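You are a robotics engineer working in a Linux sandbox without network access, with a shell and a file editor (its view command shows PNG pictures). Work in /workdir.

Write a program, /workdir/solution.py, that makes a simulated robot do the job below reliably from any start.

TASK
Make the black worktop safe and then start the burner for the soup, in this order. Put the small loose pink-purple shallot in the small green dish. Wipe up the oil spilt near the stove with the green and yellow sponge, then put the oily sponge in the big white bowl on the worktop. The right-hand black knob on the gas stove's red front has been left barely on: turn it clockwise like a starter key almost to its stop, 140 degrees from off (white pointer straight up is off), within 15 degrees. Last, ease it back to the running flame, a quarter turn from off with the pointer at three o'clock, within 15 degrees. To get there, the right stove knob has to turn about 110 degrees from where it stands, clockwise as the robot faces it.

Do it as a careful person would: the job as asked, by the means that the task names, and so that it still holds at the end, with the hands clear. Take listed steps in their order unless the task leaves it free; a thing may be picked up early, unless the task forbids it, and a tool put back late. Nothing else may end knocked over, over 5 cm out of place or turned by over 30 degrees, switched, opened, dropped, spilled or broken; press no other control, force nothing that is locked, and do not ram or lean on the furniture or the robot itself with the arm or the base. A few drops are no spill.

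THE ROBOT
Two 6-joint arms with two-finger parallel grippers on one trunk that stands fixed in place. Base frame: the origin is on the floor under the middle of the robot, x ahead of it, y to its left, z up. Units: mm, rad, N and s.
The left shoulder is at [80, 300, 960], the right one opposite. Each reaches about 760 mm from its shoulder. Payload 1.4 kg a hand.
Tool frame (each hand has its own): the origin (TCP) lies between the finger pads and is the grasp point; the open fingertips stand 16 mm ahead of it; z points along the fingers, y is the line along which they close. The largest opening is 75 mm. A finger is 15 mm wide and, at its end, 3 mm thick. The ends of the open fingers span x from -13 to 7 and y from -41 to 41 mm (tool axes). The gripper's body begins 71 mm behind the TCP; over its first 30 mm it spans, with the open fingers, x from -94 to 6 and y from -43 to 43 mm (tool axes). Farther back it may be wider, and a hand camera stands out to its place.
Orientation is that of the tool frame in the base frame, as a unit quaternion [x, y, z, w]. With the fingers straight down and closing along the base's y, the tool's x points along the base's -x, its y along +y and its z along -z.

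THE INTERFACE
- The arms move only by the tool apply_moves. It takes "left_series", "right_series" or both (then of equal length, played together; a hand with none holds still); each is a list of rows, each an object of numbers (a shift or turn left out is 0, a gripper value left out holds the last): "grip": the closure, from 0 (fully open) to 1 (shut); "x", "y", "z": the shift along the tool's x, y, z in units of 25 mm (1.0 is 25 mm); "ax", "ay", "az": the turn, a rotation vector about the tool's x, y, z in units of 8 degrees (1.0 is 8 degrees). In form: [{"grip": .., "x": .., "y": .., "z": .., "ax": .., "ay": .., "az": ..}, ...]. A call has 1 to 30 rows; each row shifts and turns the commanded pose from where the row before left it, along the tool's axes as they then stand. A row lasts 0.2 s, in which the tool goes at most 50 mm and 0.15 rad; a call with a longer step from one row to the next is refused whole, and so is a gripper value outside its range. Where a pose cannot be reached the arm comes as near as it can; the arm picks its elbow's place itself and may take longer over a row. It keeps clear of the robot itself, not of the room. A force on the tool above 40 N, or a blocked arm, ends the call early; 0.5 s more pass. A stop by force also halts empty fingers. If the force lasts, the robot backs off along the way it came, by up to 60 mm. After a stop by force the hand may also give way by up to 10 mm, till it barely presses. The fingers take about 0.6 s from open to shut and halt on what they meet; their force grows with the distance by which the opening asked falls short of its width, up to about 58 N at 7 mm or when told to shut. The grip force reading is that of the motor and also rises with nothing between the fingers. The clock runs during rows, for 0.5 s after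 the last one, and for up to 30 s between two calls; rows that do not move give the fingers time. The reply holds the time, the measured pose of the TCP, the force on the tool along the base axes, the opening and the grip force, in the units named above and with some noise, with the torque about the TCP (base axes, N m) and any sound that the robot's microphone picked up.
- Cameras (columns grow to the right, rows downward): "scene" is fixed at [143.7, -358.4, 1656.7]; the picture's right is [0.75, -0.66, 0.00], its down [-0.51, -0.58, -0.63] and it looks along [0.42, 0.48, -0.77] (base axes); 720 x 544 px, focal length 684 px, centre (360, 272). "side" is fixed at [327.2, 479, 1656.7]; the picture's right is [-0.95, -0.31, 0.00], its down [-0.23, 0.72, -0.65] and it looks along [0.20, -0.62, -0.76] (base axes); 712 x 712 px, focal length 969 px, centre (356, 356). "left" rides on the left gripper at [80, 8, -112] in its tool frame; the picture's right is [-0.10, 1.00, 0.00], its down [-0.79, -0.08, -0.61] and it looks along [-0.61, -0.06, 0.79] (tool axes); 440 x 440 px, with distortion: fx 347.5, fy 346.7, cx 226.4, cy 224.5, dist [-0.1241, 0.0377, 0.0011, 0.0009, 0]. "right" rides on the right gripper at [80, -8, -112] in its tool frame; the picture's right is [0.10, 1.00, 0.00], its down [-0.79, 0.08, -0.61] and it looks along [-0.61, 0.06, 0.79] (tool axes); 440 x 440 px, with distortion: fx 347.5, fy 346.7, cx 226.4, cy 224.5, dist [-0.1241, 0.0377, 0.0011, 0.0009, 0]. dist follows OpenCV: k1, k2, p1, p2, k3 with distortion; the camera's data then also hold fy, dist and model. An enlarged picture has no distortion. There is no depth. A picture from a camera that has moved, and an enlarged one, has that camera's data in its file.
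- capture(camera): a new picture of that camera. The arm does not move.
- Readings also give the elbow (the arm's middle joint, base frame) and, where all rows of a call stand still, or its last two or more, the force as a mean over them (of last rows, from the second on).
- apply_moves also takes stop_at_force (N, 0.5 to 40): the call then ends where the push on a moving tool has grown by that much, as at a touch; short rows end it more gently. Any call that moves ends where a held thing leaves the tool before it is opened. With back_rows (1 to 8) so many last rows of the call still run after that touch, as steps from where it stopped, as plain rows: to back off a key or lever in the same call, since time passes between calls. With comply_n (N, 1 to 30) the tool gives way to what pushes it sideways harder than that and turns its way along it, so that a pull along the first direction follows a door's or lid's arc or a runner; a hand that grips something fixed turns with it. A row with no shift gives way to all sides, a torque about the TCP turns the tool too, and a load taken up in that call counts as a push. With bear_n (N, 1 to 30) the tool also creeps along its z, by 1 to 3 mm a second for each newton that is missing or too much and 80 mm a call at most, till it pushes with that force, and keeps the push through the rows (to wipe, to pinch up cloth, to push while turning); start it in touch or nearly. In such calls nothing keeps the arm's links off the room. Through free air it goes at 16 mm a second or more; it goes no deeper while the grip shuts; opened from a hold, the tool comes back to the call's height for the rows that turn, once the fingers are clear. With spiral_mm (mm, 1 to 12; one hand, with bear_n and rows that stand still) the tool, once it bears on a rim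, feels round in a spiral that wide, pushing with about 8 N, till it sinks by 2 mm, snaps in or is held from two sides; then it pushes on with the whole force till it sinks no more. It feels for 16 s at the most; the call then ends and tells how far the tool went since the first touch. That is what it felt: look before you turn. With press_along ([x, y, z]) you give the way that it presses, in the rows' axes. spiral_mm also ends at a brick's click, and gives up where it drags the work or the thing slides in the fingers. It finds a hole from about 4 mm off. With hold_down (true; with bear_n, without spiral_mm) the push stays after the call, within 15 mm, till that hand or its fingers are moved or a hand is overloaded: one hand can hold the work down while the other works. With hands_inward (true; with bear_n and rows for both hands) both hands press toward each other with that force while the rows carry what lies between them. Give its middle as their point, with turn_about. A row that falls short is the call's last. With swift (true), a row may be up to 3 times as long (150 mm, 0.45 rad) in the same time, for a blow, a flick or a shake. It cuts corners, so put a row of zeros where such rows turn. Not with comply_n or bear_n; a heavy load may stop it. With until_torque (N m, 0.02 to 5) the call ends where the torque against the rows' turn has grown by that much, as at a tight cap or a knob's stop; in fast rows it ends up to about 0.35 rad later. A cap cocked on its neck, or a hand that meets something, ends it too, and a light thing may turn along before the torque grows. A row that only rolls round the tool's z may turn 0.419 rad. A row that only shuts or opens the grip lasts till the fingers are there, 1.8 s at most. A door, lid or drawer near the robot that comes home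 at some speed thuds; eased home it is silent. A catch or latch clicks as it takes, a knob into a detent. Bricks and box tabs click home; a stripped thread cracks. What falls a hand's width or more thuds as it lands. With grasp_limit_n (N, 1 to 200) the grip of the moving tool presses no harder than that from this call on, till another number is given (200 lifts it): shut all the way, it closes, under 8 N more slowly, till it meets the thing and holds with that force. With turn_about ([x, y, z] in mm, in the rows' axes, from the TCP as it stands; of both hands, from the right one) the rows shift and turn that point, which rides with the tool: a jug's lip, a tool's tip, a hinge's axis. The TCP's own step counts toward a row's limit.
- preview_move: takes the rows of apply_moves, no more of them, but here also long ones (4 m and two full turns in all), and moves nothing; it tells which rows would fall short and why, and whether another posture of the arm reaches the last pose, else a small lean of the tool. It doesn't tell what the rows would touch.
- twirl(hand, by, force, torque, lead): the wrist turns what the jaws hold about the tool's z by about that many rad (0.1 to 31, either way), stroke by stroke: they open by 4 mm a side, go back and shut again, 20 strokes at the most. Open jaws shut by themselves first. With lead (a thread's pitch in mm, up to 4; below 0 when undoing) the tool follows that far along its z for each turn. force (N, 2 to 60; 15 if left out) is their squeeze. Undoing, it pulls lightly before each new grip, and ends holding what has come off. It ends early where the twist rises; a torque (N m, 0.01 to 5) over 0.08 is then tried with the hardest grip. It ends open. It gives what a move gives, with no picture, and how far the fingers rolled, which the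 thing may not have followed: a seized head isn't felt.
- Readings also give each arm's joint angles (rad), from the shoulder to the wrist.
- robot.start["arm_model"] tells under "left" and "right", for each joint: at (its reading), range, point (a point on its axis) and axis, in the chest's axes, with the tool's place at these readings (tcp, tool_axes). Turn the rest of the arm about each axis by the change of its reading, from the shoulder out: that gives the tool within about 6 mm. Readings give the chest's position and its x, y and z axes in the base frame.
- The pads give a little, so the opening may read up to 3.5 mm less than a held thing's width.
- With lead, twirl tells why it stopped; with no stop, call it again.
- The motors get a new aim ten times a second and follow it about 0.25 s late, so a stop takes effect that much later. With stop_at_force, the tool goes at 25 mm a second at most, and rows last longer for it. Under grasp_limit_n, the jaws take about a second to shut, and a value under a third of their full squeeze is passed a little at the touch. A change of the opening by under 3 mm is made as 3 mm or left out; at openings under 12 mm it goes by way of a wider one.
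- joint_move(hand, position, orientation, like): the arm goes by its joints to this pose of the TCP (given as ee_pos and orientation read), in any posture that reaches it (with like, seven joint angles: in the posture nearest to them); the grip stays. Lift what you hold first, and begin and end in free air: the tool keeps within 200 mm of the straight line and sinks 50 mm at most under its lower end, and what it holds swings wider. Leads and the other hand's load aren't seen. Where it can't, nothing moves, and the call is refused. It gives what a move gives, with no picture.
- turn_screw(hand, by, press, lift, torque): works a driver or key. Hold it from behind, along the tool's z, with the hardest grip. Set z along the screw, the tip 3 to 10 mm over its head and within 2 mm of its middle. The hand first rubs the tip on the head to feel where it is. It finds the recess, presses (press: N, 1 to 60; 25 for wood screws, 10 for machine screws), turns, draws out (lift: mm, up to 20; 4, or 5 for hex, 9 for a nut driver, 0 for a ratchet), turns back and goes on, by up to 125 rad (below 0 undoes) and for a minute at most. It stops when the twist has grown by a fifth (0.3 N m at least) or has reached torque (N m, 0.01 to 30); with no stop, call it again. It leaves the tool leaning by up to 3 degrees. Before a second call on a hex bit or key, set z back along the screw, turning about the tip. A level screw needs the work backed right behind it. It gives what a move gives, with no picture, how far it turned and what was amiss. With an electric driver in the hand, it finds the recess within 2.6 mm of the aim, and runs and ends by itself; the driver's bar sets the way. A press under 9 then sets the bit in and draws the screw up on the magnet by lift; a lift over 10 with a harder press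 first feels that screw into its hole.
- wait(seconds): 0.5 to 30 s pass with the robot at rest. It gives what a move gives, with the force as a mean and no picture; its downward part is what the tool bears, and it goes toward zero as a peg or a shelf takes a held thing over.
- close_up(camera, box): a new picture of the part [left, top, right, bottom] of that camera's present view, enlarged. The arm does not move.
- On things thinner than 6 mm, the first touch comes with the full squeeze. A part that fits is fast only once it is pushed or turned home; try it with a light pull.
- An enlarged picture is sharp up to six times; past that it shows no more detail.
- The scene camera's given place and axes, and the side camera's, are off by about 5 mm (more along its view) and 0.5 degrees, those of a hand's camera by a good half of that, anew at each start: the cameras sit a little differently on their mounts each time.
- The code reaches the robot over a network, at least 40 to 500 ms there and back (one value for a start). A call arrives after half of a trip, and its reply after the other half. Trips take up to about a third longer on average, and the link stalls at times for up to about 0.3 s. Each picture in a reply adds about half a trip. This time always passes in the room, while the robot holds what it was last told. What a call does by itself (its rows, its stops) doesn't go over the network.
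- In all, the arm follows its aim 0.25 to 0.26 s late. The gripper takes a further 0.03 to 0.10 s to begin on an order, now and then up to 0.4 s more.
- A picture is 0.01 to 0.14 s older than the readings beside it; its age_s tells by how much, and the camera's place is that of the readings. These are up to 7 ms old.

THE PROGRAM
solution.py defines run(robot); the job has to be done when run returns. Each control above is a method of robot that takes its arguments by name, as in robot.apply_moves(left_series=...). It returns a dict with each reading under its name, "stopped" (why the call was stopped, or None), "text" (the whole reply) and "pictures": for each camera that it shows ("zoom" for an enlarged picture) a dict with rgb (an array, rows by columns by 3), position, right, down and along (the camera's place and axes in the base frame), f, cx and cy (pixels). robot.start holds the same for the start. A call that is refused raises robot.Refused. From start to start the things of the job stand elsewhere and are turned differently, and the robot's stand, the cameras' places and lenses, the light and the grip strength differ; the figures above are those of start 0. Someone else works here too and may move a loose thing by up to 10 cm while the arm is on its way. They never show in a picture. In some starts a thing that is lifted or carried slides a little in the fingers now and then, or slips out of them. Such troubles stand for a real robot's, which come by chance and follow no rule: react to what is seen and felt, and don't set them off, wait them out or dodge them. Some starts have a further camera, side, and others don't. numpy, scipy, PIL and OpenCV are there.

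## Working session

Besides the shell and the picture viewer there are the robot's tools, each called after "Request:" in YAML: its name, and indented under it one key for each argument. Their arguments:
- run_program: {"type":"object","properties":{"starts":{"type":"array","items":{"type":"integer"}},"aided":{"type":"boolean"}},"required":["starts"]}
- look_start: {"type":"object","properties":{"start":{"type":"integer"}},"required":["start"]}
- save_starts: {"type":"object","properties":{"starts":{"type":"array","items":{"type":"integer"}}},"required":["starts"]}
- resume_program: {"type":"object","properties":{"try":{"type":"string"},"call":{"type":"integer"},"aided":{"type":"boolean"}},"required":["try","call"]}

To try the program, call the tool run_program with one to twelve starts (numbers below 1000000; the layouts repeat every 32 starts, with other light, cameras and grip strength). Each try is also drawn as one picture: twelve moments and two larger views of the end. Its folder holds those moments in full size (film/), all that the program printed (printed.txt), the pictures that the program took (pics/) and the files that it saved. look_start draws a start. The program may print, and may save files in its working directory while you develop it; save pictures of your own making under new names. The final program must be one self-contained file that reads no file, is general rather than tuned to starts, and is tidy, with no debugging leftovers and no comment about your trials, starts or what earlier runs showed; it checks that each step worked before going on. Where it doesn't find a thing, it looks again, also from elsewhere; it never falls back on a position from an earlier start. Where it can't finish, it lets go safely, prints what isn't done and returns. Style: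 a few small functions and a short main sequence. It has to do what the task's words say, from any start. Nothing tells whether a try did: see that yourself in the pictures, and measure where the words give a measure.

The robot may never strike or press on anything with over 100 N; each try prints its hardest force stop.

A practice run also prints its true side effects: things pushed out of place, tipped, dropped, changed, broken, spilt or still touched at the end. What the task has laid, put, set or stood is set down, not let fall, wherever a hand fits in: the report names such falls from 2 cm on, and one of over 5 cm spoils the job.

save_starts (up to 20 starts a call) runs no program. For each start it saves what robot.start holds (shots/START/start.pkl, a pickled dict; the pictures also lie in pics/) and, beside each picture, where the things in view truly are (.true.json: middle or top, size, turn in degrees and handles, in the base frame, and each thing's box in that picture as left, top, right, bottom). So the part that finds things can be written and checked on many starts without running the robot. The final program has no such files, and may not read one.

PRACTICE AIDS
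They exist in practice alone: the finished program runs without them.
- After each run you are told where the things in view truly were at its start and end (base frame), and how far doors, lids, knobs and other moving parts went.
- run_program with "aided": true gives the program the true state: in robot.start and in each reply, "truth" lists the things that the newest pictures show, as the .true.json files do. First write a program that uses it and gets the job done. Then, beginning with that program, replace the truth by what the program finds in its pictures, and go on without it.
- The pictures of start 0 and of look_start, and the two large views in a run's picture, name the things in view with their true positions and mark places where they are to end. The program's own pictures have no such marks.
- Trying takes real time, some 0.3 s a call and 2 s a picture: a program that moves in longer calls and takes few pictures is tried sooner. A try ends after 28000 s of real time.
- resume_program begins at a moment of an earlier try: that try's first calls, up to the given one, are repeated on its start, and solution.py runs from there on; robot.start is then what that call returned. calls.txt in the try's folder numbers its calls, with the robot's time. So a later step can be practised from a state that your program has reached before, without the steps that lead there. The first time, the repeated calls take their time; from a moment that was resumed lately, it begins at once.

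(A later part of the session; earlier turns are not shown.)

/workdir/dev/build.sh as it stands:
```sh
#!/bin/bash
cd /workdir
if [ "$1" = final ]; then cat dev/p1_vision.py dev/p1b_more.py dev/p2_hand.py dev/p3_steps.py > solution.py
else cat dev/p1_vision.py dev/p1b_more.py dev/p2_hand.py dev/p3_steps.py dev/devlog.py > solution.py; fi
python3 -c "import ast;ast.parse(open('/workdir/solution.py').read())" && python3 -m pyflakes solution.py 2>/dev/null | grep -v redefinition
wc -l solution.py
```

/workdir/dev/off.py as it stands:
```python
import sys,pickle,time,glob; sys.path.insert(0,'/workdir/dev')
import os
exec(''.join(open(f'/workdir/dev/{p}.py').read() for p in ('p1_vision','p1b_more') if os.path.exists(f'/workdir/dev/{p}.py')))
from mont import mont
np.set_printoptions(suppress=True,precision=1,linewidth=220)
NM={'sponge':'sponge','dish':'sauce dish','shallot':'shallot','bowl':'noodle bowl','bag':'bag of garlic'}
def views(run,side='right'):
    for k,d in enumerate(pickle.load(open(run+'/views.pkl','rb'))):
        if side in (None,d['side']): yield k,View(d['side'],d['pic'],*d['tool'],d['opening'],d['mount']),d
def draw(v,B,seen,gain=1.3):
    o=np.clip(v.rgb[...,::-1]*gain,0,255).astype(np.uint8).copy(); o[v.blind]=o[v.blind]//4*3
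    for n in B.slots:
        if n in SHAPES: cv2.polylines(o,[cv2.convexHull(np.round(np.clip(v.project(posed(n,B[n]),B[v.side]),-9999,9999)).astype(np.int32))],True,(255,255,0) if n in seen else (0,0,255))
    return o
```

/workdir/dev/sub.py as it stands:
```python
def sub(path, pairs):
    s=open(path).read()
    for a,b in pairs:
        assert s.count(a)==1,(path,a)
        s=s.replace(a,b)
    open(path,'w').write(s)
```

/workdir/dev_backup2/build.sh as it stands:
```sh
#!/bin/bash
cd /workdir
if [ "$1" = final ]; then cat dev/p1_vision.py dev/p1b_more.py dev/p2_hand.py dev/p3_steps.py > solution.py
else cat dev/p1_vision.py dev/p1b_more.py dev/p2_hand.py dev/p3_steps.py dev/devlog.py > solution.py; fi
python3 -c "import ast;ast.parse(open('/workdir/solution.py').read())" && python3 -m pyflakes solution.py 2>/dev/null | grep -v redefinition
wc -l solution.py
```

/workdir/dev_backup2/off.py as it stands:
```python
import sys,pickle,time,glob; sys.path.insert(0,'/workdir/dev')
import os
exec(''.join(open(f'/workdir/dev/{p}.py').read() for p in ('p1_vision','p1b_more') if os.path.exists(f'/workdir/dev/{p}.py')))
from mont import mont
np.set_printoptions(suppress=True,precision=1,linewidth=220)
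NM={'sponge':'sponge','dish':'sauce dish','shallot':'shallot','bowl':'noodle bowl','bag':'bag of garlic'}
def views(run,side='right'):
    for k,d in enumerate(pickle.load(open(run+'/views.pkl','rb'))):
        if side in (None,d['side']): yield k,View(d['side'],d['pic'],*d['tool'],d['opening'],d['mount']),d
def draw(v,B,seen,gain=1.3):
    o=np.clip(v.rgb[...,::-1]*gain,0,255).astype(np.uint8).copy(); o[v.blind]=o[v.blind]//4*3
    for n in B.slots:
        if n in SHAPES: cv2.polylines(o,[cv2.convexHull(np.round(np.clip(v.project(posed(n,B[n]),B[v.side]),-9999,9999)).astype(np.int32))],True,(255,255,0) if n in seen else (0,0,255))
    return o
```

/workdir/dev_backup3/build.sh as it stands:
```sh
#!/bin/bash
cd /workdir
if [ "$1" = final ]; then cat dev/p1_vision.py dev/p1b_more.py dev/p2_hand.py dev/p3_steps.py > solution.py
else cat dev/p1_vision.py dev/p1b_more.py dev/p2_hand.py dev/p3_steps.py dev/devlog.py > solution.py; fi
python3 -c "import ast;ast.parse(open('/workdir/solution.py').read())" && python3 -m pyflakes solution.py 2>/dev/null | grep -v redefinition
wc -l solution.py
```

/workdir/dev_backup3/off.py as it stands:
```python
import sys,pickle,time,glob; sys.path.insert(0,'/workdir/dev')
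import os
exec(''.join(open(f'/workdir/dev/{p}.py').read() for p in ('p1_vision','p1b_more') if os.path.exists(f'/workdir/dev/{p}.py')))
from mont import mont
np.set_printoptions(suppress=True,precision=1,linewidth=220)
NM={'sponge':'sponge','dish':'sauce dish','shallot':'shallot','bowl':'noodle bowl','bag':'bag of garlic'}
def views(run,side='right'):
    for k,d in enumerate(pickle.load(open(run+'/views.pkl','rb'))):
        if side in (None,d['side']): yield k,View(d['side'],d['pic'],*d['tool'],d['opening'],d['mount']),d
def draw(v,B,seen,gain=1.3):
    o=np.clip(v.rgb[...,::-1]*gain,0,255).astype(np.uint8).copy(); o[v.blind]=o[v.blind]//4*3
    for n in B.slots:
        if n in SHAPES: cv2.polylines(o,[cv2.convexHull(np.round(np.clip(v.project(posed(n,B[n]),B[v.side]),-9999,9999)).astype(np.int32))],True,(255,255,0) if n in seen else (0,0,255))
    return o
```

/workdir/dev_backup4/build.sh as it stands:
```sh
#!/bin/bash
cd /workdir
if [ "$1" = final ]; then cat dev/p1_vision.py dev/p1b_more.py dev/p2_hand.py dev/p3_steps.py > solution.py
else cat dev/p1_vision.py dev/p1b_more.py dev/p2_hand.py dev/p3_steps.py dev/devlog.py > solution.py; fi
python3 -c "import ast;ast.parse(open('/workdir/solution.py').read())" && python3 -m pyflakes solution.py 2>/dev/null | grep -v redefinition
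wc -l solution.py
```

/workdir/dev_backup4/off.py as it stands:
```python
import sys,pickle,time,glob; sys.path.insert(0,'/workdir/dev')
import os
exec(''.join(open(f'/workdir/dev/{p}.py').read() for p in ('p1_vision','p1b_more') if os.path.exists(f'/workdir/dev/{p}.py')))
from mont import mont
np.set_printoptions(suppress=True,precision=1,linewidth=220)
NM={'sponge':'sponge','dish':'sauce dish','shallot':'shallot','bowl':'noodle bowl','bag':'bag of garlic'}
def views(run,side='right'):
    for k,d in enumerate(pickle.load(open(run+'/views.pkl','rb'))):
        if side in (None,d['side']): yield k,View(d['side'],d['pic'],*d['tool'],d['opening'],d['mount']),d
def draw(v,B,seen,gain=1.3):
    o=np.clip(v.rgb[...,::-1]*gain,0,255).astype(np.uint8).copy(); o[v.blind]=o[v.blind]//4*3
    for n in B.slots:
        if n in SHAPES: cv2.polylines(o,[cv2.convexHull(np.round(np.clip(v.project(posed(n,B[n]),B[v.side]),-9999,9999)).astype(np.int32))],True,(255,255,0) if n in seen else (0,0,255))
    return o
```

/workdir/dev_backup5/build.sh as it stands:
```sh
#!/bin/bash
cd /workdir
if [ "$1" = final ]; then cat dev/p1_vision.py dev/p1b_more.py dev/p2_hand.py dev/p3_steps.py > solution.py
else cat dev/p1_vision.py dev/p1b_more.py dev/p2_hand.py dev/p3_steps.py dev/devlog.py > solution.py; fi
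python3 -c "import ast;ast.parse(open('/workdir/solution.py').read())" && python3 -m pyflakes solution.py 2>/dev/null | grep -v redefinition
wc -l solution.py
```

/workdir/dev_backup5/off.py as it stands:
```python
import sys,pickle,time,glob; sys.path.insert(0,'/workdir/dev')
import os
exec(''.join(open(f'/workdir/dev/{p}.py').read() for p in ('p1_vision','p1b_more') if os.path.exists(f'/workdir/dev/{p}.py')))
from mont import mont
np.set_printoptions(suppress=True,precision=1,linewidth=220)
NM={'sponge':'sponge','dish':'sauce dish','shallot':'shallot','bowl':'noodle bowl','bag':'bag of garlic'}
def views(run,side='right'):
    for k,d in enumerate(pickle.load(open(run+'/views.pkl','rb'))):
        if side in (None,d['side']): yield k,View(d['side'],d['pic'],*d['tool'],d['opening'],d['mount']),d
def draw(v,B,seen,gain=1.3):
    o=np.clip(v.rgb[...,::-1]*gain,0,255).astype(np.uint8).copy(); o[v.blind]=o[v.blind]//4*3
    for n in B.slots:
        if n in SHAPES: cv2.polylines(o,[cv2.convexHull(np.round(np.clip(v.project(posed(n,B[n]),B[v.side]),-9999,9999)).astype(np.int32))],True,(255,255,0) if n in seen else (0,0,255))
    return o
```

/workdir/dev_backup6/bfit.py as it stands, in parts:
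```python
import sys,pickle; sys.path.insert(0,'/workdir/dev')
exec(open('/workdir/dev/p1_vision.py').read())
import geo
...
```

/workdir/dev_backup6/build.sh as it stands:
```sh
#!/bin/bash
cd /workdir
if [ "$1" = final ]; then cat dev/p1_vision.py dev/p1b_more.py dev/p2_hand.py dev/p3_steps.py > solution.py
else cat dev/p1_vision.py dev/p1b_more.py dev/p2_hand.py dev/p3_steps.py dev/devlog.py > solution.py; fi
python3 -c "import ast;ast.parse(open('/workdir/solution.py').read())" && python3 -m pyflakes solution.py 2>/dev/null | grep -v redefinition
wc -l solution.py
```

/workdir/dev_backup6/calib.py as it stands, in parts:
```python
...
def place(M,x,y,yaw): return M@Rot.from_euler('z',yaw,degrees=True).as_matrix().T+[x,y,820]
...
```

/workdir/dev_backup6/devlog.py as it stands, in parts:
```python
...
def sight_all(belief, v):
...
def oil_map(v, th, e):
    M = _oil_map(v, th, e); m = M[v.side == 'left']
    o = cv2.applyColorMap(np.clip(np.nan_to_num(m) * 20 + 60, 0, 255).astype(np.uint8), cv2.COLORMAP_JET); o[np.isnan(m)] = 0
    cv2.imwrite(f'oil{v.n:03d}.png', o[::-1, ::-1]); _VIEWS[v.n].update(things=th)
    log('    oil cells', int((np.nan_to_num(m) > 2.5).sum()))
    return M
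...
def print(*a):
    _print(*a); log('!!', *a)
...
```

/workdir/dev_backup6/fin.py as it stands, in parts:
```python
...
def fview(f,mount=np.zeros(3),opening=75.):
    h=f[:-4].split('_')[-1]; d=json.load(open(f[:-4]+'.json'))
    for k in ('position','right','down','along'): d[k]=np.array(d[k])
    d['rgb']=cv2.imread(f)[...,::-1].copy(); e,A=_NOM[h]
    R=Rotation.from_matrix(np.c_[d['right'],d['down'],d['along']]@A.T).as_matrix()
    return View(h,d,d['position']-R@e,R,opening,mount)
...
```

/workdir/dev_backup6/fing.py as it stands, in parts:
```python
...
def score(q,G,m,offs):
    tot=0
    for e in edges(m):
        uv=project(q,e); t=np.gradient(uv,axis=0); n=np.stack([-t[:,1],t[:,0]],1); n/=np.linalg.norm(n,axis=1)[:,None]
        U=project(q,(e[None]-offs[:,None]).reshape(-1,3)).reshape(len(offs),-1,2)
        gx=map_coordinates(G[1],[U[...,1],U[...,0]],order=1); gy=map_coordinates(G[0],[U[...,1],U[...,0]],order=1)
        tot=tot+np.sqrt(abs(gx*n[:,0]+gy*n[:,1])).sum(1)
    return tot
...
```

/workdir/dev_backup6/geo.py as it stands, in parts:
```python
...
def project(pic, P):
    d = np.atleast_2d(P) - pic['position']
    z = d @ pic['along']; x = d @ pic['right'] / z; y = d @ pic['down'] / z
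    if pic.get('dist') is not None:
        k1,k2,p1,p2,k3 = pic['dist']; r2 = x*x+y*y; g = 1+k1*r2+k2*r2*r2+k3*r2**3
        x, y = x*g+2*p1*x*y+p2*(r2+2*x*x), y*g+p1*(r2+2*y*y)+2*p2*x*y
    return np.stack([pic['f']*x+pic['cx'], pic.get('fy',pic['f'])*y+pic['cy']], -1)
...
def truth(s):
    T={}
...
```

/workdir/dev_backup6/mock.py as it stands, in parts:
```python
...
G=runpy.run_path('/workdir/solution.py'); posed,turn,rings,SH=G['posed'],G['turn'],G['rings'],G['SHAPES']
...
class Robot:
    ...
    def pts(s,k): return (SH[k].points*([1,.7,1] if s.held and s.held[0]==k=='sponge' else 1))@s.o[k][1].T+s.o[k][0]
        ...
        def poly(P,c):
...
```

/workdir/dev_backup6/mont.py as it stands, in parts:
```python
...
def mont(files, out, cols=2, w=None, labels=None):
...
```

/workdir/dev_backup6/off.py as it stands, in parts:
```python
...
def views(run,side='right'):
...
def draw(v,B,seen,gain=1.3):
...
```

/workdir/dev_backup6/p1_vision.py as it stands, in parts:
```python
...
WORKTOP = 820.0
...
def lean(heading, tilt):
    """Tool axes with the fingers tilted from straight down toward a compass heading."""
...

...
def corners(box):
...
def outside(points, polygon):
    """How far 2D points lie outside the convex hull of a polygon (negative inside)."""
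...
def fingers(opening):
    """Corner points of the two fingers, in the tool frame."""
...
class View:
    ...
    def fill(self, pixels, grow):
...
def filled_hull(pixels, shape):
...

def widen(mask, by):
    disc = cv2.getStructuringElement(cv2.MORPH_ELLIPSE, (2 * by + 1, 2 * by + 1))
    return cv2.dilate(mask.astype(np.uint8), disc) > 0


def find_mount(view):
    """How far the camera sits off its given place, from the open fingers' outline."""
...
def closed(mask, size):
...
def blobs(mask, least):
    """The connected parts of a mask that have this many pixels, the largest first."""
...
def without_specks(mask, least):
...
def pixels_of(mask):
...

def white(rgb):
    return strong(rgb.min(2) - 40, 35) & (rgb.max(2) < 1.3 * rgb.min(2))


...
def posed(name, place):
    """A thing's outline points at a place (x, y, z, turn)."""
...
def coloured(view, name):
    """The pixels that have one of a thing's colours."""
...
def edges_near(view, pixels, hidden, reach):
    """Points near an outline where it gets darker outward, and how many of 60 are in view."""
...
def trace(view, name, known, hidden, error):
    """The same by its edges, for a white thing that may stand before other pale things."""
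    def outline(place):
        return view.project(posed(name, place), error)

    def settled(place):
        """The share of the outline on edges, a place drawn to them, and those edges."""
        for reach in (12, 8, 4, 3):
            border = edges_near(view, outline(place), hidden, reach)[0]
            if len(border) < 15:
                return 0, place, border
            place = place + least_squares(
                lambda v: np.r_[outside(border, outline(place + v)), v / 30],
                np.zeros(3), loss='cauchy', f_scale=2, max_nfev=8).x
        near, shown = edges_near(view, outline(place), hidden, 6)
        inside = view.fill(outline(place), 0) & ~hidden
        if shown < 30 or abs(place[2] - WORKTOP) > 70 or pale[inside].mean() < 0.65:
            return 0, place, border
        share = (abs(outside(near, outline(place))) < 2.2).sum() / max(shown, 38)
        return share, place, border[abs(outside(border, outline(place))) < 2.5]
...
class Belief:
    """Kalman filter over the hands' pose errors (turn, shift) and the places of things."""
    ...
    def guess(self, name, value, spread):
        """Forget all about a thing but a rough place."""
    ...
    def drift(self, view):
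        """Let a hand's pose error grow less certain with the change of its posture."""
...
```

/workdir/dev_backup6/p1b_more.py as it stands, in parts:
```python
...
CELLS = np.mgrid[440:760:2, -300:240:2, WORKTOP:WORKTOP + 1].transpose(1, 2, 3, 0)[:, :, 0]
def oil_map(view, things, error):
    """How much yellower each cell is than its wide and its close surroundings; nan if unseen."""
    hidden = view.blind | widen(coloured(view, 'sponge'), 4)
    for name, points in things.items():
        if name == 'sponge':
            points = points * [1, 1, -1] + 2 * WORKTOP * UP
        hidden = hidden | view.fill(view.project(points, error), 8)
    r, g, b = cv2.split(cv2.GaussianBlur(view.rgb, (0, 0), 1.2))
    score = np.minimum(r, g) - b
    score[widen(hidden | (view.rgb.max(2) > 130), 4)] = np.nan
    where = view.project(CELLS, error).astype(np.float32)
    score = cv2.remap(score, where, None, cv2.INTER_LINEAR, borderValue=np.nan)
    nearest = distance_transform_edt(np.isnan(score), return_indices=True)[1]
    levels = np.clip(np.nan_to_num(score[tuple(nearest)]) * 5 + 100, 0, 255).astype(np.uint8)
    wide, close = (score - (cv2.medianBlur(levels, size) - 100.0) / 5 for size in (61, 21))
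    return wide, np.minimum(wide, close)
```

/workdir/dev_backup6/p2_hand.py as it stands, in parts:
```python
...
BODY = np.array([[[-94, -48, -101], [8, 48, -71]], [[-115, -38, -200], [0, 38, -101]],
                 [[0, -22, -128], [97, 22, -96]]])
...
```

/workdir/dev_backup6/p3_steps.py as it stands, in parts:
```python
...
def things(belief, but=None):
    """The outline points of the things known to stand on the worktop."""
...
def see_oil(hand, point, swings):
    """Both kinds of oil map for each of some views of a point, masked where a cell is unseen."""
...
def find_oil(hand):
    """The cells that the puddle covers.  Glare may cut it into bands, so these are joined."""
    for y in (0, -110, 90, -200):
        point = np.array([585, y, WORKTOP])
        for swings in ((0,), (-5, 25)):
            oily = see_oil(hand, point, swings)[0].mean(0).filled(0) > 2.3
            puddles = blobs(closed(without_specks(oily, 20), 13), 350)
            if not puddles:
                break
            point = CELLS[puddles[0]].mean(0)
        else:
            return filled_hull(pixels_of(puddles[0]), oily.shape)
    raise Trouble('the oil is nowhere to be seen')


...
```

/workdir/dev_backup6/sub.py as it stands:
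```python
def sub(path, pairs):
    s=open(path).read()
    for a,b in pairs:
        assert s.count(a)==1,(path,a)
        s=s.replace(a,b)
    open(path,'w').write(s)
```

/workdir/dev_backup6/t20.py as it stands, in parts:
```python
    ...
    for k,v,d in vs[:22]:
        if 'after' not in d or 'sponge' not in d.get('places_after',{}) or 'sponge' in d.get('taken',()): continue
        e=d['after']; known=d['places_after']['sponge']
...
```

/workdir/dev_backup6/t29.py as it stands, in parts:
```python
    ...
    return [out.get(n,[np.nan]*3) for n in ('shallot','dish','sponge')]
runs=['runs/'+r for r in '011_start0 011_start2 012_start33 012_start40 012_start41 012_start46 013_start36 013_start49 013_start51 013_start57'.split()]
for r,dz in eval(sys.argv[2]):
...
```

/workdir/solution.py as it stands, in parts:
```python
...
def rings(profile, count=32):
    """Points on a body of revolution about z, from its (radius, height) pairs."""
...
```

View /workdir/dev/m1.png

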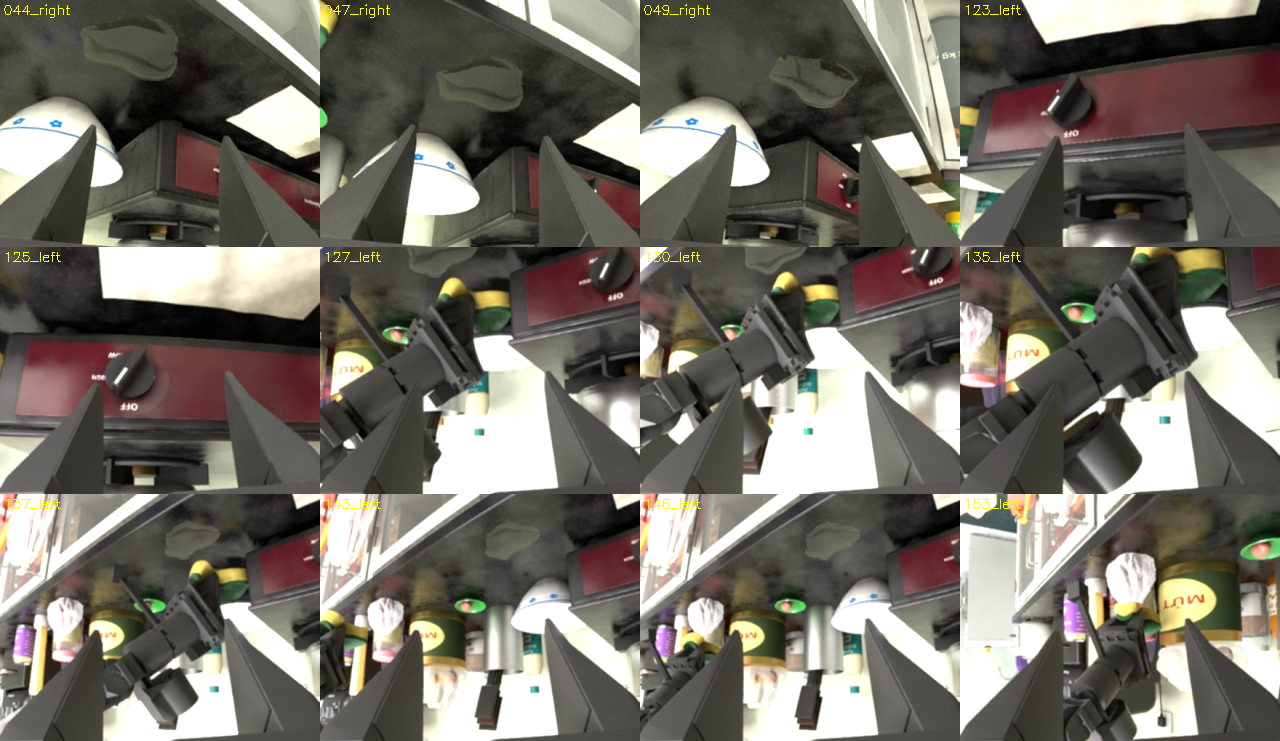

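```bash
cd /workdir && rm -f dev/m1.png dev/m2.png; python3 dev/oilf.py 017; python3 - <<'E'
import cv2
m=cv2.imread('dev/m1.png'); import numpy as np
m=np.vstack([m[0:200],m[400:600],m[600:800],m[1000:1200]]); cv2.imwrite('dev/m1.png',cv2.resize(m,None,fx=.85,fy=.85,interpolation=cv2.INTER_AREA))
E
python3 dev/fin.py 017; cat > dev/t38.py <<'E'
exec(open('/workdir/dev/off.py').read())
p,L,R=pickle.load(open('dev/oil017.pkl','rb'))['017_start137']; ms=[oil_map(*s)[0] for s in R]; ms.append(np.ma.masked_invalid(ms[-2:]).mean(0).filled(np.nan)); ims=[]
for m in ms:
    o=cv2.applyColorMap(np.clip(np.nan_to_num(m)*20+60,0,255).astype(np.uint8),cv2.COLORMAP_JET); o[np.isnan(m)]=0; ims.append(o[::-1,::-1])
cv2.imwrite('dev/m2.png',np.hstack(ims))
E
python3 dev/t38.py
```

```text
017_start129 1406 2; 017_start132 1383 2; 017_start133 1047 2; 017_start134 733 2; 017_start135 1088 2; 017_start136 1348 2; 017_start137 369 0; 017_start139 1431 2; 017_start140 1521 2; 017_start141 913 2; 017_start142 1065 2; 017_start159 1023 2; 
```

View /workdir/dev/m1.png

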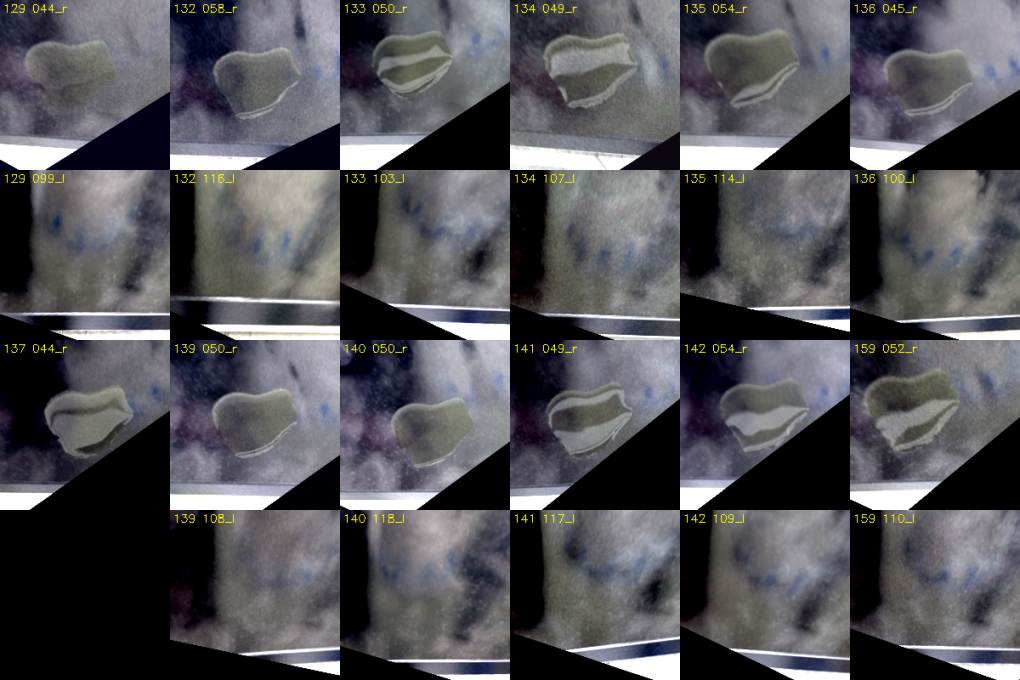

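View /workdir/dev/m2.png

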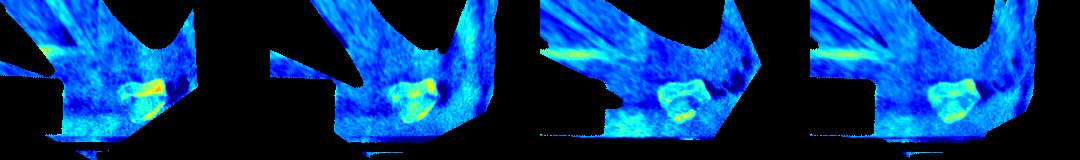

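```bash
cd /workdir && python3 - <<'E'
exec(open('/workdir/dev/off.py').read())
M=pickle.load(open('dev/oilmaps.pkl','rb'))
for k,(p,L,R) in pickle.load(open('dev/oil017.pkl','rb')).items():
    M[k]=([np.array(oil_map(*s),np.float32) for s in L],[np.array(oil_map(*s),np.float32) for s in R])
pickle.dump(M,open('dev/oilmaps.pkl','wb')); print(len(M))
E
cat > dev/t39.py <<'E'
exec(open('/workdir/dev/off.py').read()); import geo
M=pickle.load(open('dev/oilmaps.pkl','rb')); np.set_printoptions(precision=2)
def resp(s,r,lo,hi):
    d=cv2.getStructuringElement(cv2.MORPH_ELLIPSE,(2*r+1,)*2).astype(np.float32)
    return cv2.filter2D(np.clip(s,lo,hi).astype(np.float32),-1,d/d.sum(),borderType=cv2.BORDER_CONSTANT)
for r,lo,hi in ((18,-1,4),(20,-1,3),(20,-2,3),(16,-2,3),(20,0,3)):
  for mode in ('first','mean2','mean3','left'):
    a=[];b=[];w=''
    for k,(L,R) in M.items():
        c=np.array(geo.truth(int(k.split('start')[1])%32)['right stove knob']['centre'])[:2]+[-48,-190]
        near=np.linalg.norm(CELLS[...,:2]-c,axis=2)
        if mode=='left' and len(L)<2: continue
        s=np.ma.masked_invalid({'first':R[:1],'mean2':R[-2:],'mean3':R[-3:],'left':L[-2:]}[mode]).mean(0)[0].filled(0)
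        F=resp(s,r,lo,hi); a.append(F[near<40].max()); b.append(F[near>75].max())
    a,b=np.array(a),np.array(b)
    print((r,lo,hi),mode,'puddle',np.sort(a)[:2] if mode!='left' else np.sort(a)[-2:],'else',np.sort(b)[-3:],'margin %.2f'%(a-b).min())
E
python3 dev/t39.py
```

```text
59
(18, -1, 4) first puddle [1.88 2.23] else [1.1  1.1  1.12] margin 1.13
(18, -1, 4) mean2 puddle [1.83 2.12] else [1.61 1.67 1.85] margin 0.77
(18, -1, 4) mean3 puddle [2.01 2.04] else [1.66 1.67 1.94] margin 0.81
(18, -1, 4) left puddle [1.8  1.98] else [3.79 3.82 3.87] margin -2.93
(20, -1, 3) first puddle [1.7 1.8] else [0.93 0.94 0.94] margin 1.00
(20, -1, 3) mean2 puddle [1.75 1.82] else [1.34 1.35 1.44] margin 0.87
(20, -1, 3) mean3 puddle [1.8  1.85] else [1.33 1.44 1.55] margin 0.85
(20, -1, 3) left puddle [1.59 1.74] else [2.7  2.76 2.8 ] margin -1.87
(20, -2, 3) first puddle [1.7  1.79] else [0.9  0.94 0.94] margin 1.01
(20, -2, 3) mean2 puddle [1.75 1.82] else [1.34 1.35 1.44] margin 0.87
(20, -2, 3) mean3 puddle [1.8  1.85] else [1.33 1.44 1.55] margin 0.86
(20, -2, 3) left puddle [1.59 1.74] else [2.7  2.75 2.8 ] margin -1.93
(16, -2, 3) first puddle [1.86 2.14] else [1.25 1.28 1.29] margin 1.00
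(16, -2, 3) mean2 puddle [1.81 1.95] else [1.68 1.71 1.87] margin 0.60
(16, -2, 3) mean3 puddle [1.89 1.99] else [1.71 1.72 1.92] margin 0.62
(16, -2, 3) left puddle [1.82 2.16] else [2.99 3.   3.  ] margin -2.21
(20, 0, 3) first puddle [1.74 1.87] else [1.   1.03 1.05] margin 0.93
(20, 0, 3) mean2 puddle [1.76 1.84] else [1.36 1.37 1.49] margin 0.72
(20, 0, 3) mean3 puddle [1.82 1.85] else [1.38 1.44 1.57] margin 0.75
(20, 0, 3) left puddle [1.65 1.78] else [2.71 2.78 2.82] margin -1.75
```

```bash
cd /workdir && dev/build.sh
```

```text
1277 solution.py
```

Request:
run_program:
  starts: [137]

```text
start 137: the program ran to its end; ended at 239 s after 142 calls; force stops 0; side effects: none; picture: runs/018_start137/film.png
truly, at the start (base frame, mm): shallot middle [588.0, -142.0, 833.0], turned 124.0 degrees; sauce dish middle [680.0, -250.0, 831.0], turned -90.0 degrees; sponge middle [545.0, -257.0, 836.0]; noodle bowl middle [716.0, -75.0, 862.0], turned -90.0 degrees; right stove knob middle [603.0, 140.0, 892.0], turned to 30.0 degrees (shut 0.0, open 150.0); pot holder cloth middle [545.0, 215.0, 821.0], its own corners [[501.0, 317.0, 821.0], [492.0, 117.0, 821.0], [591.0, 113.0, 822.0], [600.0, 312.0, 821.0]], 100% lying open; bag of garlic middle [553.0, -430.0, 860.0], turned -90.0 degrees; stove rag middle [546.0, 487.0, 821.0], its own corners [[479.0, 577.0, 821.0], [514.0, 381.0, 821.0], [612.0, 397.0, 822.0], [577.0, 594.0, 821.0]], 100% lying open; lotus seed jar middle [610.0, -512.0, 885.0], turned -71.0 degrees; hand cream tube middle [560.0, -580.0, 935.0], turned -80.0 degrees; rice sack middle [290.0, -460.0, 597.0], turned -90.0 degrees; tan hand towel middle [236.0, 593.0, 800.0], its own corners [[109.0, 619.0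, 714.0], [306.0, 487.0, 713.0], [393.0, 623.0, 824.0], [194.0, 750.0, 823.0]], 64% lying open; candied fruit tin middle [730.0, -430.0, 895.0], turned -80.0 degrees; left stove knob middle [603.0, 610.0, 892.0], turned to 0.0 degrees (shut 0.0, open 150.0); fermented tofu jar middle [637.0, -586.0, 870.0], turned -90.0 degrees; bag of bags middle [449.0, -491.0, 601.0], turned -90.0 degrees
truly, at the end (base frame, mm): shallot middle [670.0, -256.0, 838.0], turned 111.0 degrees; sauce dish middle [680.0, -250.0, 831.0], turned -90.0 degrees; sponge middle [717.0, -76.0, 859.0]; noodle bowl middle [716.0, -75.0, 862.0], turned -90.0 degrees; right stove knob middle [603.0, 140.0, 892.0], turned to 90.7 degrees (shut 0.0, open 150.0); pot holder cloth middle [545.0, 215.0, 821.0], its own corners [[501.0, 317.0, 821.0], [492.0, 117.0, 821.0], [591.0, 113.0, 822.0], [600.0, 312.0, 821.0]], 100% lying open; bag of garlic middle [553.0, -430.0, 860.0], turned -90.0 degrees; stove rag middle [546.0, 487.0, 821.0], its own corners [[479.0, 577.0, 821.0], [514.0, 381.0, 821.0], [612.0, 397.0, 822.0], [577.0, 594.0, 821.0]], 100% lying open; lotus seed jar middle [610.0, -512.0, 885.0], turned -71.0 degrees; spatula middle [765.0, -240.0, 968.0], turned -90.0 degrees; hand cream tube middle [560.0, -580.0, 935.0], turned -80.0 degrees; spatula middle [775.0, -240.0, 975.0], turned -90.0 degrees; bag of rice crackers middle [731.0, -430.0, 1020.0], turned -80.0 degrees; spatula middle [785.0, -240.0, 982.0], turned -90.0 degrees; candied fruit tin middle [730.0, -430.0, 895.0], turned -80.0 degrees; small pot middle [795.0, 150.0, 1025.0], turned -80.0 degrees
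truly, parts that move: right stove knob turns from 0 (shut) to 150 (open) degrees: 30 at the start, 30 to 139.6 on the way, 90.7 at the end; left stove knob turns from 0 (shut) to 150 (open) degrees: 0 at the start, 0 to 0 on the way, 0 at the end
```

```bash
cd /workdir && cat > dev/t40.py <<'E'
__name__='x'; exec(open('/workdir/dev/fin.py').read()); exec(open('/workdir/dev/p2_hand.py').read())
run='runs/017_start137'; mt=find_mount(fview(f'{run}/pics/000_left.png'))
for tcp in ([560,-50,900],[570,-30,900],[550,-70,900]):
    B=Belief(); B.taken={'shallot','sponge'}; ims=[]
    for n,p in (('bowl',(716,-75)),('dish',(680,-250)),('garlic',(553,-430))): B.guess(n,np.r_[p,820,0.],(4,4,.3,30))
    for i in (123,125,127,130,135,137):
        v=fview(f'{run}/pics/{i}_left.png',mt); B.drift(v); ax=lean(30,56)
        for part in fingers(25)+[corners(b) for b in BODY]: v.blind|=v.fill(v.project(part@ax.T+tcp,B['left']),8)
        seen=sight_all(B,v); print(i,seen,B['bowl'],end=' | '); ims.append(draw(v,B,seen)[:300])
    print()
    if tcp[0]==560: mont(ims[2:],'dev/m1.png',4,330,['127','130','135','137'])
E
rm -f dev/m1.png; python3 dev/t40.py
```

```text
123 [] [716. -75. 820.   0.] | 125 [] [716. -75. 820.   0.] | 127 [] [716. -75. 820.   0.] | 130 [] [716. -75. 820.   0.] | 135 [] None | 137 [] None | 
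123 [] [716. -75. 820.   0.] | 125 [] [716. -75. 820.   0.] | 127 [] [716. -75. 820.   0.] | 130 [] [716. -75. 820.   0.] | 135 [] [716. -75. 820.   0.] | 137 [] [716. -75. 820.   0.] | 
123 [] [716. -75. 820.   0.] | 125 [] [716. -75. 820.   0.] | 127 [] None | 130 [] None | 135 [] None | 137 ['garlic'] None | 
```

View /workdir/dev/m1.png

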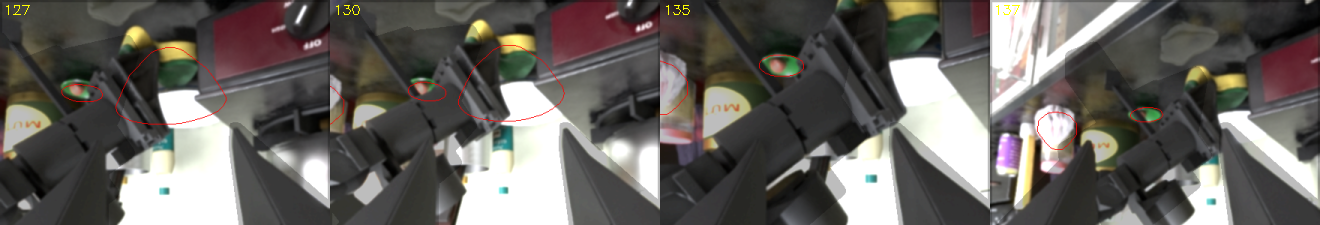

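```bash
cd /workdir && cat > dev/t41.py <<'E'
__name__='x'; exec(open('/workdir/dev/fin.py').read()); exec(open('/workdir/dev/p2_hand.py').read())
def qual(v,place,hid,e):
    px=v.project(posed('bowl',place),e); near,shown=edges_near(v,px,hid,6); ins=v.fill(px,0)&~hid; r,g,b=cv2.split(v.rgb)
    out=widen(v.fill(px,0),8)&~widen(v.fill(px,0),3)&~hid
    return [(abs(outside(near,px))<2.2).sum()/max(shown,38),shown,white(v.rgb)[ins].mean(),place[2]-820,100*((b-r>20)&(g>r))[ins].mean()]
np.set_printoptions(precision=2)
run='runs/017_start137'; mt=find_mount(fview(f'{run}/pics/000_left.png')); rng=np.random.default_rng(0); ims=[]
for i in (137,153,155,157):
  n=0
  for t in range(25):
    v=fview(f'{run}/pics/{i}_left.png',mt); e=rng.normal(0,[1,1,1,3,3,3]); ax=lean(30,56); tcp=np.array([560,-50,900])+rng.normal(0,15,3)
    if i==137:
        for part in fingers(25)+[corners(b) for b in BODY]: v.blind|=v.fill(v.project(part@ax.T+tcp,e),8)
    hid=v.blind|widen(coloured(v,'shallot'),3)|widen(coloured(v,'sponge'),3)
    r=trace(v,'bowl',None,hid,e)
    if r is not None and np.linalg.norm(r[0][:2]-[716,-75])>80:
        n+=1
        if n<3:
            print(i,r[0][:3].astype(int),np.array(qual(v,r[0],hid,e))); o=np.clip(v.rgb[...,::-1],0,255).astype(np.uint8).copy()
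            cv2.polylines(o,[cv2.convexHull(np.round(v.project(posed('bowl',r[0]),e)).astype(np.int32))],True,(0,0,255)); ims.append(o[:300])
  print(i,'false',n)
if ims: mont(ims[:3],'dev/m1.png',3,330,list('abc'))
Q=[]
for run in sorted(glob.glob('runs/01[468]_start*')):
    for k,v,d in views(run,None):
        if 'bowl' in d.get('seen',[]):
            hid=np.unpackbits(d['blind']).reshape(440,440)>0
            for t in d['taken']: hid=hid|widen(coloured(v,t),3)
            r=trace(v,'bowl',d['places_after']['bowl'],hid,d['after'])
            if r: Q.append(qual(v,r[0],hid,d['after']))
Q=np.array(Q); print(len(Q)); print(np.percentile(Q,(0,2,10,25,50,100),0).T)
E
rm -f dev/m1.png; python3 dev/t41.py
```

```text
137 [ 582 -462  788] [  0.61  36.     0.79 -31.83   0.  ]
137 [ 573 -464  795] [  0.58  34.     0.85 -24.15   0.  ]
137 false 4
153 false 0
155 false 0
157 [ 789 -112  815] [ 0.63 32.    0.94 -4.13  9.94]
157 [ 791 -103  825] [ 0.61 32.    0.94  5.8   9.94]
157 false 4
277
[[ 0.57  0.63  0.74  0.81  0.88  1.  ]
 [30.   30.   33.   35.   40.   60.  ]
 [ 0.74  0.77  0.84  0.86  0.88  0.94]
 [-9.66 -3.67 -2.59 -1.88 -1.33  7.58]
 [ 4.11  4.77  5.94  7.78 10.06 67.72]]
```

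```bash
cd /workdir && python3 - <<'E'
exec(open('dev/sub.py').read())
sub('dev/p1_vision.py',[
("""def widen(mask, by):
    disc = cv2.getStructuringElement(cv2.MORPH_ELLIPSE, (2 * by + 1, 2 * by + 1))
    return cv2.dilate(mask.astype(np.uint8), disc) > 0
""","""def disc(radius):
    return cv2.getStructuringElement(cv2.MORPH_ELLIPSE, (2 * radius + 1, 2 * radius + 1))


def widen(mask, by):
    return cv2.dilate(mask.astype(np.uint8), disc(by)) > 0
"""),
("""def white(rgb):
""","""def blue(rgb):
    r, g, b = cv2.split(rgb)
    return (b - r > 20) & (g > r)


def white(rgb):
"""),
('''    """The same by its edges, for a white thing that may stand before other pale things."""
''','''    """The same by its edges, for a white thing with a blue band among other pale things."""
'''),
("""        if shown < 30 or abs(place[2] - WORKTOP) > 70 or pale[inside].mean() < 0.65:
""","""        if (shown < 30 or abs(place[2] - WORKTOP) > 70 or pale[inside].mean() < 0.65
                or blue(view.rgb)[inside].mean() < 0.012):
"""),
])
sub('dev/p1b_more.py',[
("""    return wide, np.minimum(wide, close)
""",'''    return wide, np.minimum(wide, close)


def puddle_in(score):
    """The cells of the oiliest roundish patch of a map, or None.  Glare may cut it into bands."""
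    match = cv2.filter2D(np.clip(score, -1, 3), -1, disc(20) / disc(20).sum(),
                         borderType=cv2.BORDER_CONSTANT)
    if match.max() < 1.2:
        return None
    core = widen(match == match.max(), 19)
    bands = without_specks((score > 2.3) & widen(core, 14), 20)
    return filled_hull(pixels_of(core | bands), score.shape)
'''),
])
sub('dev/p3_steps.py',[
('''    """The cells that the puddle covers.  Glare may cut it into bands, so these are joined."""
''','''    """The cells that the puddle covers: first roughly, then from two sides."""
'''),
("""            oily = see_oil(hand, point, swings)[0].mean(0).filled(0) > 2.3
            puddles = blobs(closed(without_specks(oily, 20), 13), 350)
            if not puddles:
                break
            point = CELLS[puddles[0]].mean(0)
        else:
            return filled_hull(pixels_of(puddles[0]), oily.shape)
""","""            puddle = puddle_in(see_oil(hand, point, swings)[0].mean(0).filled(0))
            if puddle is None:
                break
            point = CELLS[puddle].mean(0)
        else:
            return puddle
"""),
])
E
cat > dev/t42.py <<'E'
exec(open('/workdir/dev/off.py').read()); import geo
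M=pickle.load(open('dev/oilmaps.pkl','rb')); ims=[]; A=[]; O=[]
for k,(L,R) in M.items():
    m=np.ma.masked_invalid(R[-2:]).mean(0)[0].filled(0); p=puddle_in(m); A.append(p.sum()); assert puddle_in(np.nan_to_num(R[0][0])) is not None
    O.append(CELLS[p].mean(0)[:2]-geo.truth(int(k.split('start')[1])%32)['right stove knob']['centre'][:2])
    i,j=np.argwhere(p).mean(0).astype(int)
    o=cv2.applyColorMap(np.clip(m*20+60,0,255).astype(np.uint8),cv2.COLORMAP_JET); o[widen(p,1)&~p]=255; ims.append(np.pad(o,((60,60),(60,60),(0,0)))[i+20:i+100,j+20:j+100][::-1,::-1])
    for a in range(0,len(L)-1,2):
        wide,close=np.ma.masked_invalid(L[a:a+2]).swapaxes(0,1); one,two=close.filled(0)>3
        r=without_specks((one & widen(two, 9) | two & widen(one, 9)) & widen(p, 17), 5).sum(); W=(wide.mean(0).filled(np.inf)[p]>2.3).mean()
        if (r or W>.25) and k[:3]!='011' and k!='012_start40': print(k[:3]+'/'+k[9:],r,'%.2f'%W,end=' | ')
print(); print(min(A),max(A),np.min(O,0),np.max(O,0))
while len(ims)%15: ims.append(ims[0]*0)
cv2.imwrite('dev/m1.png',np.vstack([np.hstack(ims[i:i+15]) for i in range(0,len(ims),15)]))
E
rm -f dev/m1.png; python3 dev/t41.py 2>&1 | grep -E 'false|^[0-9]+$'; rm -f dev/m1.png; python3 dev/t42.py
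```

```text
137 false 0
153 false 0
155 false 0
157 false 4
277
015/128 12 0.00 | 015/130 107 0.00 | 015/138 10 0.05 | 015/143 20 0.00 | 014/107 0 0.34 | 014/127 47 0.06 | 016/130 64 0.00 | 016/148 11 0.01 | 
1291 1656 [ -47.3 -194.2] [ -31.5 -174.5]
```

View /workdir/dev/m1.png

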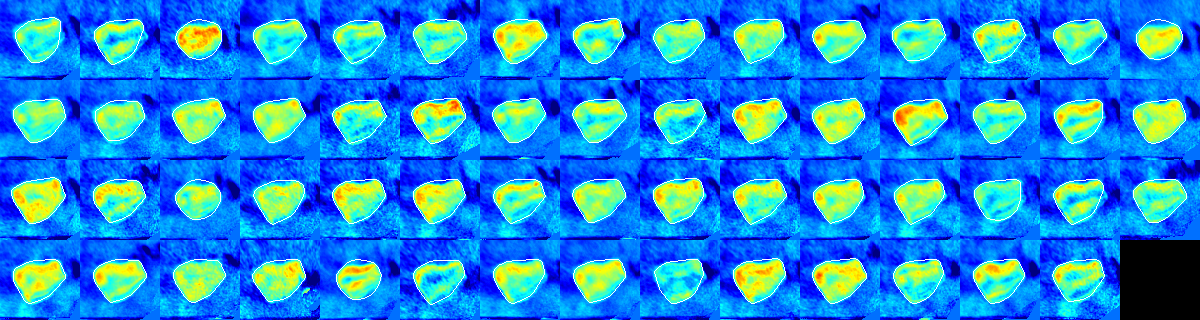

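```bash
cd /workdir && sed -n '30,46p' dev/mock.py | cut -c1-260; python3 dev/t26.py dev/p1_vision.py 2>&1 | tail -5 | cut -c1-300
```

```text
            if ((P-p['position'])@p['along']).min()<8: return
            cv2.fillConvexPoly(im,cv2.convexHull(np.clip(geo.project(p,P)*8,-9e4,9e4).astype(np.int32)),c,cv2.LINE_AA,3)
        for q in s.oil: poly(q+np.array([[2,2,0],[2,-2,0],[-2,2,0],[-2,-2,0]]),(50,51,44))
        poly(s.K[:3]+np.array([[10,y,z] for y in(-100,150) for z in(-38,30)]),(110,40,50)); poly(G['on_panel'](G['KNOB'],s.K),(30,30,30))
        poly(G['on_panel'](np.array([[x,y,15] for x in(5.2,19) for y in(-1,1)]),s.K),(240,240,240))
        col=dict(shallot=(190,110,120),sponge=(40,100,55),dish=(60,160,80),bowl=(220,220,220),garlic=(200,195,200))
        for k in sorted(s.o,key=lambda k:-np.linalg.norm(s.o[k][0]-p['position'])+(80 if s.o[k][0][2]>822 else 0)):
            if k=='sponge': poly(s.pts(k),(220,200,70)); poly(s.pts(k)[24:],col[k])
            else: poly(s.pts(k),col[k])
        for f in G['fingers'](s.w[h])+[np.array([[x,y,z] for x in(-94,8) for y in(-70,70) for z in(-66,-80)])]: poly(f@s.R[h].T+s.P[h],(60,60,60))
        p['rgb']=im; return p
    def capture(s,camera): s.pics+=1; return {'pictures':{camera:s.render(camera)}}
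    def drop(s):
        k=s.held[0]; s.held=None; o=s.o[k]; z0=o[0][2]; o[0][2]=820; o[1]=turn([0,0,np.degrees(np.arctan2(o[1][1,0],o[1][0,0]))])
        for v,r,z in (('dish',30,825),('bowl',70,843)):
            if np.linalg.norm(o[0][:2]-s.o[v][0][:2])<r: o[0][2]=z; print('  mock:',k,'in',v,'off',(o[0]-s.o[v][0])[:2].round())
        print('  mock: drop',k,'fall %.0f'%(z0-o[0][2]))
shallot 78 missed 0 [] wrong []
sponge 83 missed 0 [] wrong ['12/51/18']
dish 133 missed 17 ['11/0/12', '11/3/10', '12/33/8', '12/44/8', '12/45/8', '12/45/13', '12/51/23', '12/55/10', '12/55/15', '13/51/10'] wrong []
bowl 190 missed 5 ['12/41/19', '12/41/20', '12/44/22', '13/36/19', '14/118/23'] wrong []
```

```bash
cd /workdir && python3 - <<'E'
exec(open('dev/sub.py').read())
sub('dev/mock.py',[("""            else: poly(s.pts(k),col[k])
""","""            else: poly(s.pts(k),col[k])
            if k=='bowl':
                for q in rings([(74,52)],40):
                    if q[:2]@(p['position']-s.o[k][0])[:2]>0.6*74*np.linalg.norm((p['position']-s.o[k][0])[:2]): poly(s.o[k][0]+q+G['corners']([[-4,-4,-3],[4,4,3]]),(60,120,200))
""")])
E
dev/build.sh final; awk 'length>100' solution.py; python3 dev/mock.py 0,3,9 | grep -E 'calls|Try|Stop'; for s in 2 5 9 14; do python3 dev/mock.py 2 slip=$s | grep -E 'calls|Try|Stop' | tr '\n' ' '; echo; done; for m in shallot dish sponge bowl; do python3 dev/mock.py 0 move=$m at=8 dx=-20 dy=35 | grep -E 'calls|Try|Stop' | tr '\n' ' '; echo; done
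```

```text
1203 solution.py
0 calls 72 pics 33 t 120 cpu 8 oil 0 knob 138 92
3 calls 68 pics 33 t 115 cpu 5 oil 0 knob 139 90
9 calls 72 pics 33 t 121 cpu 5 oil 0 knob 137 90
Trying again, as the right arm was stopped: the held thing left the tool. 2 calls 79 pics 39 t 136 cpu 7 oil 0 knob 138 89 
Trying again, as the shallot has slipped out of the fingers. 2 calls 80 pics 39 t 137 cpu 7 oil 0 knob 138 90 
Trying again, as the shallot has slipped out of the fingers. 2 calls 80 pics 39 t 137 cpu 9 oil 0 knob 137 89 
Trying again, as the shallot has slipped out of the fingers. 2 calls 81 pics 39 t 138 cpu 9 oil 0 knob 138 89 
0 calls 72 pics 33 t 120 cpu 7 oil 0 knob 138 92 
0 calls 72 pics 33 t 120 cpu 7 oil 0 knob 138 92 
0 calls 72 pics 33 t 120 cpu 7 oil 0 knob 138 92 
0 calls 72 pics 33 t 120 cpu 7 oil 0 knob 138 92 
```

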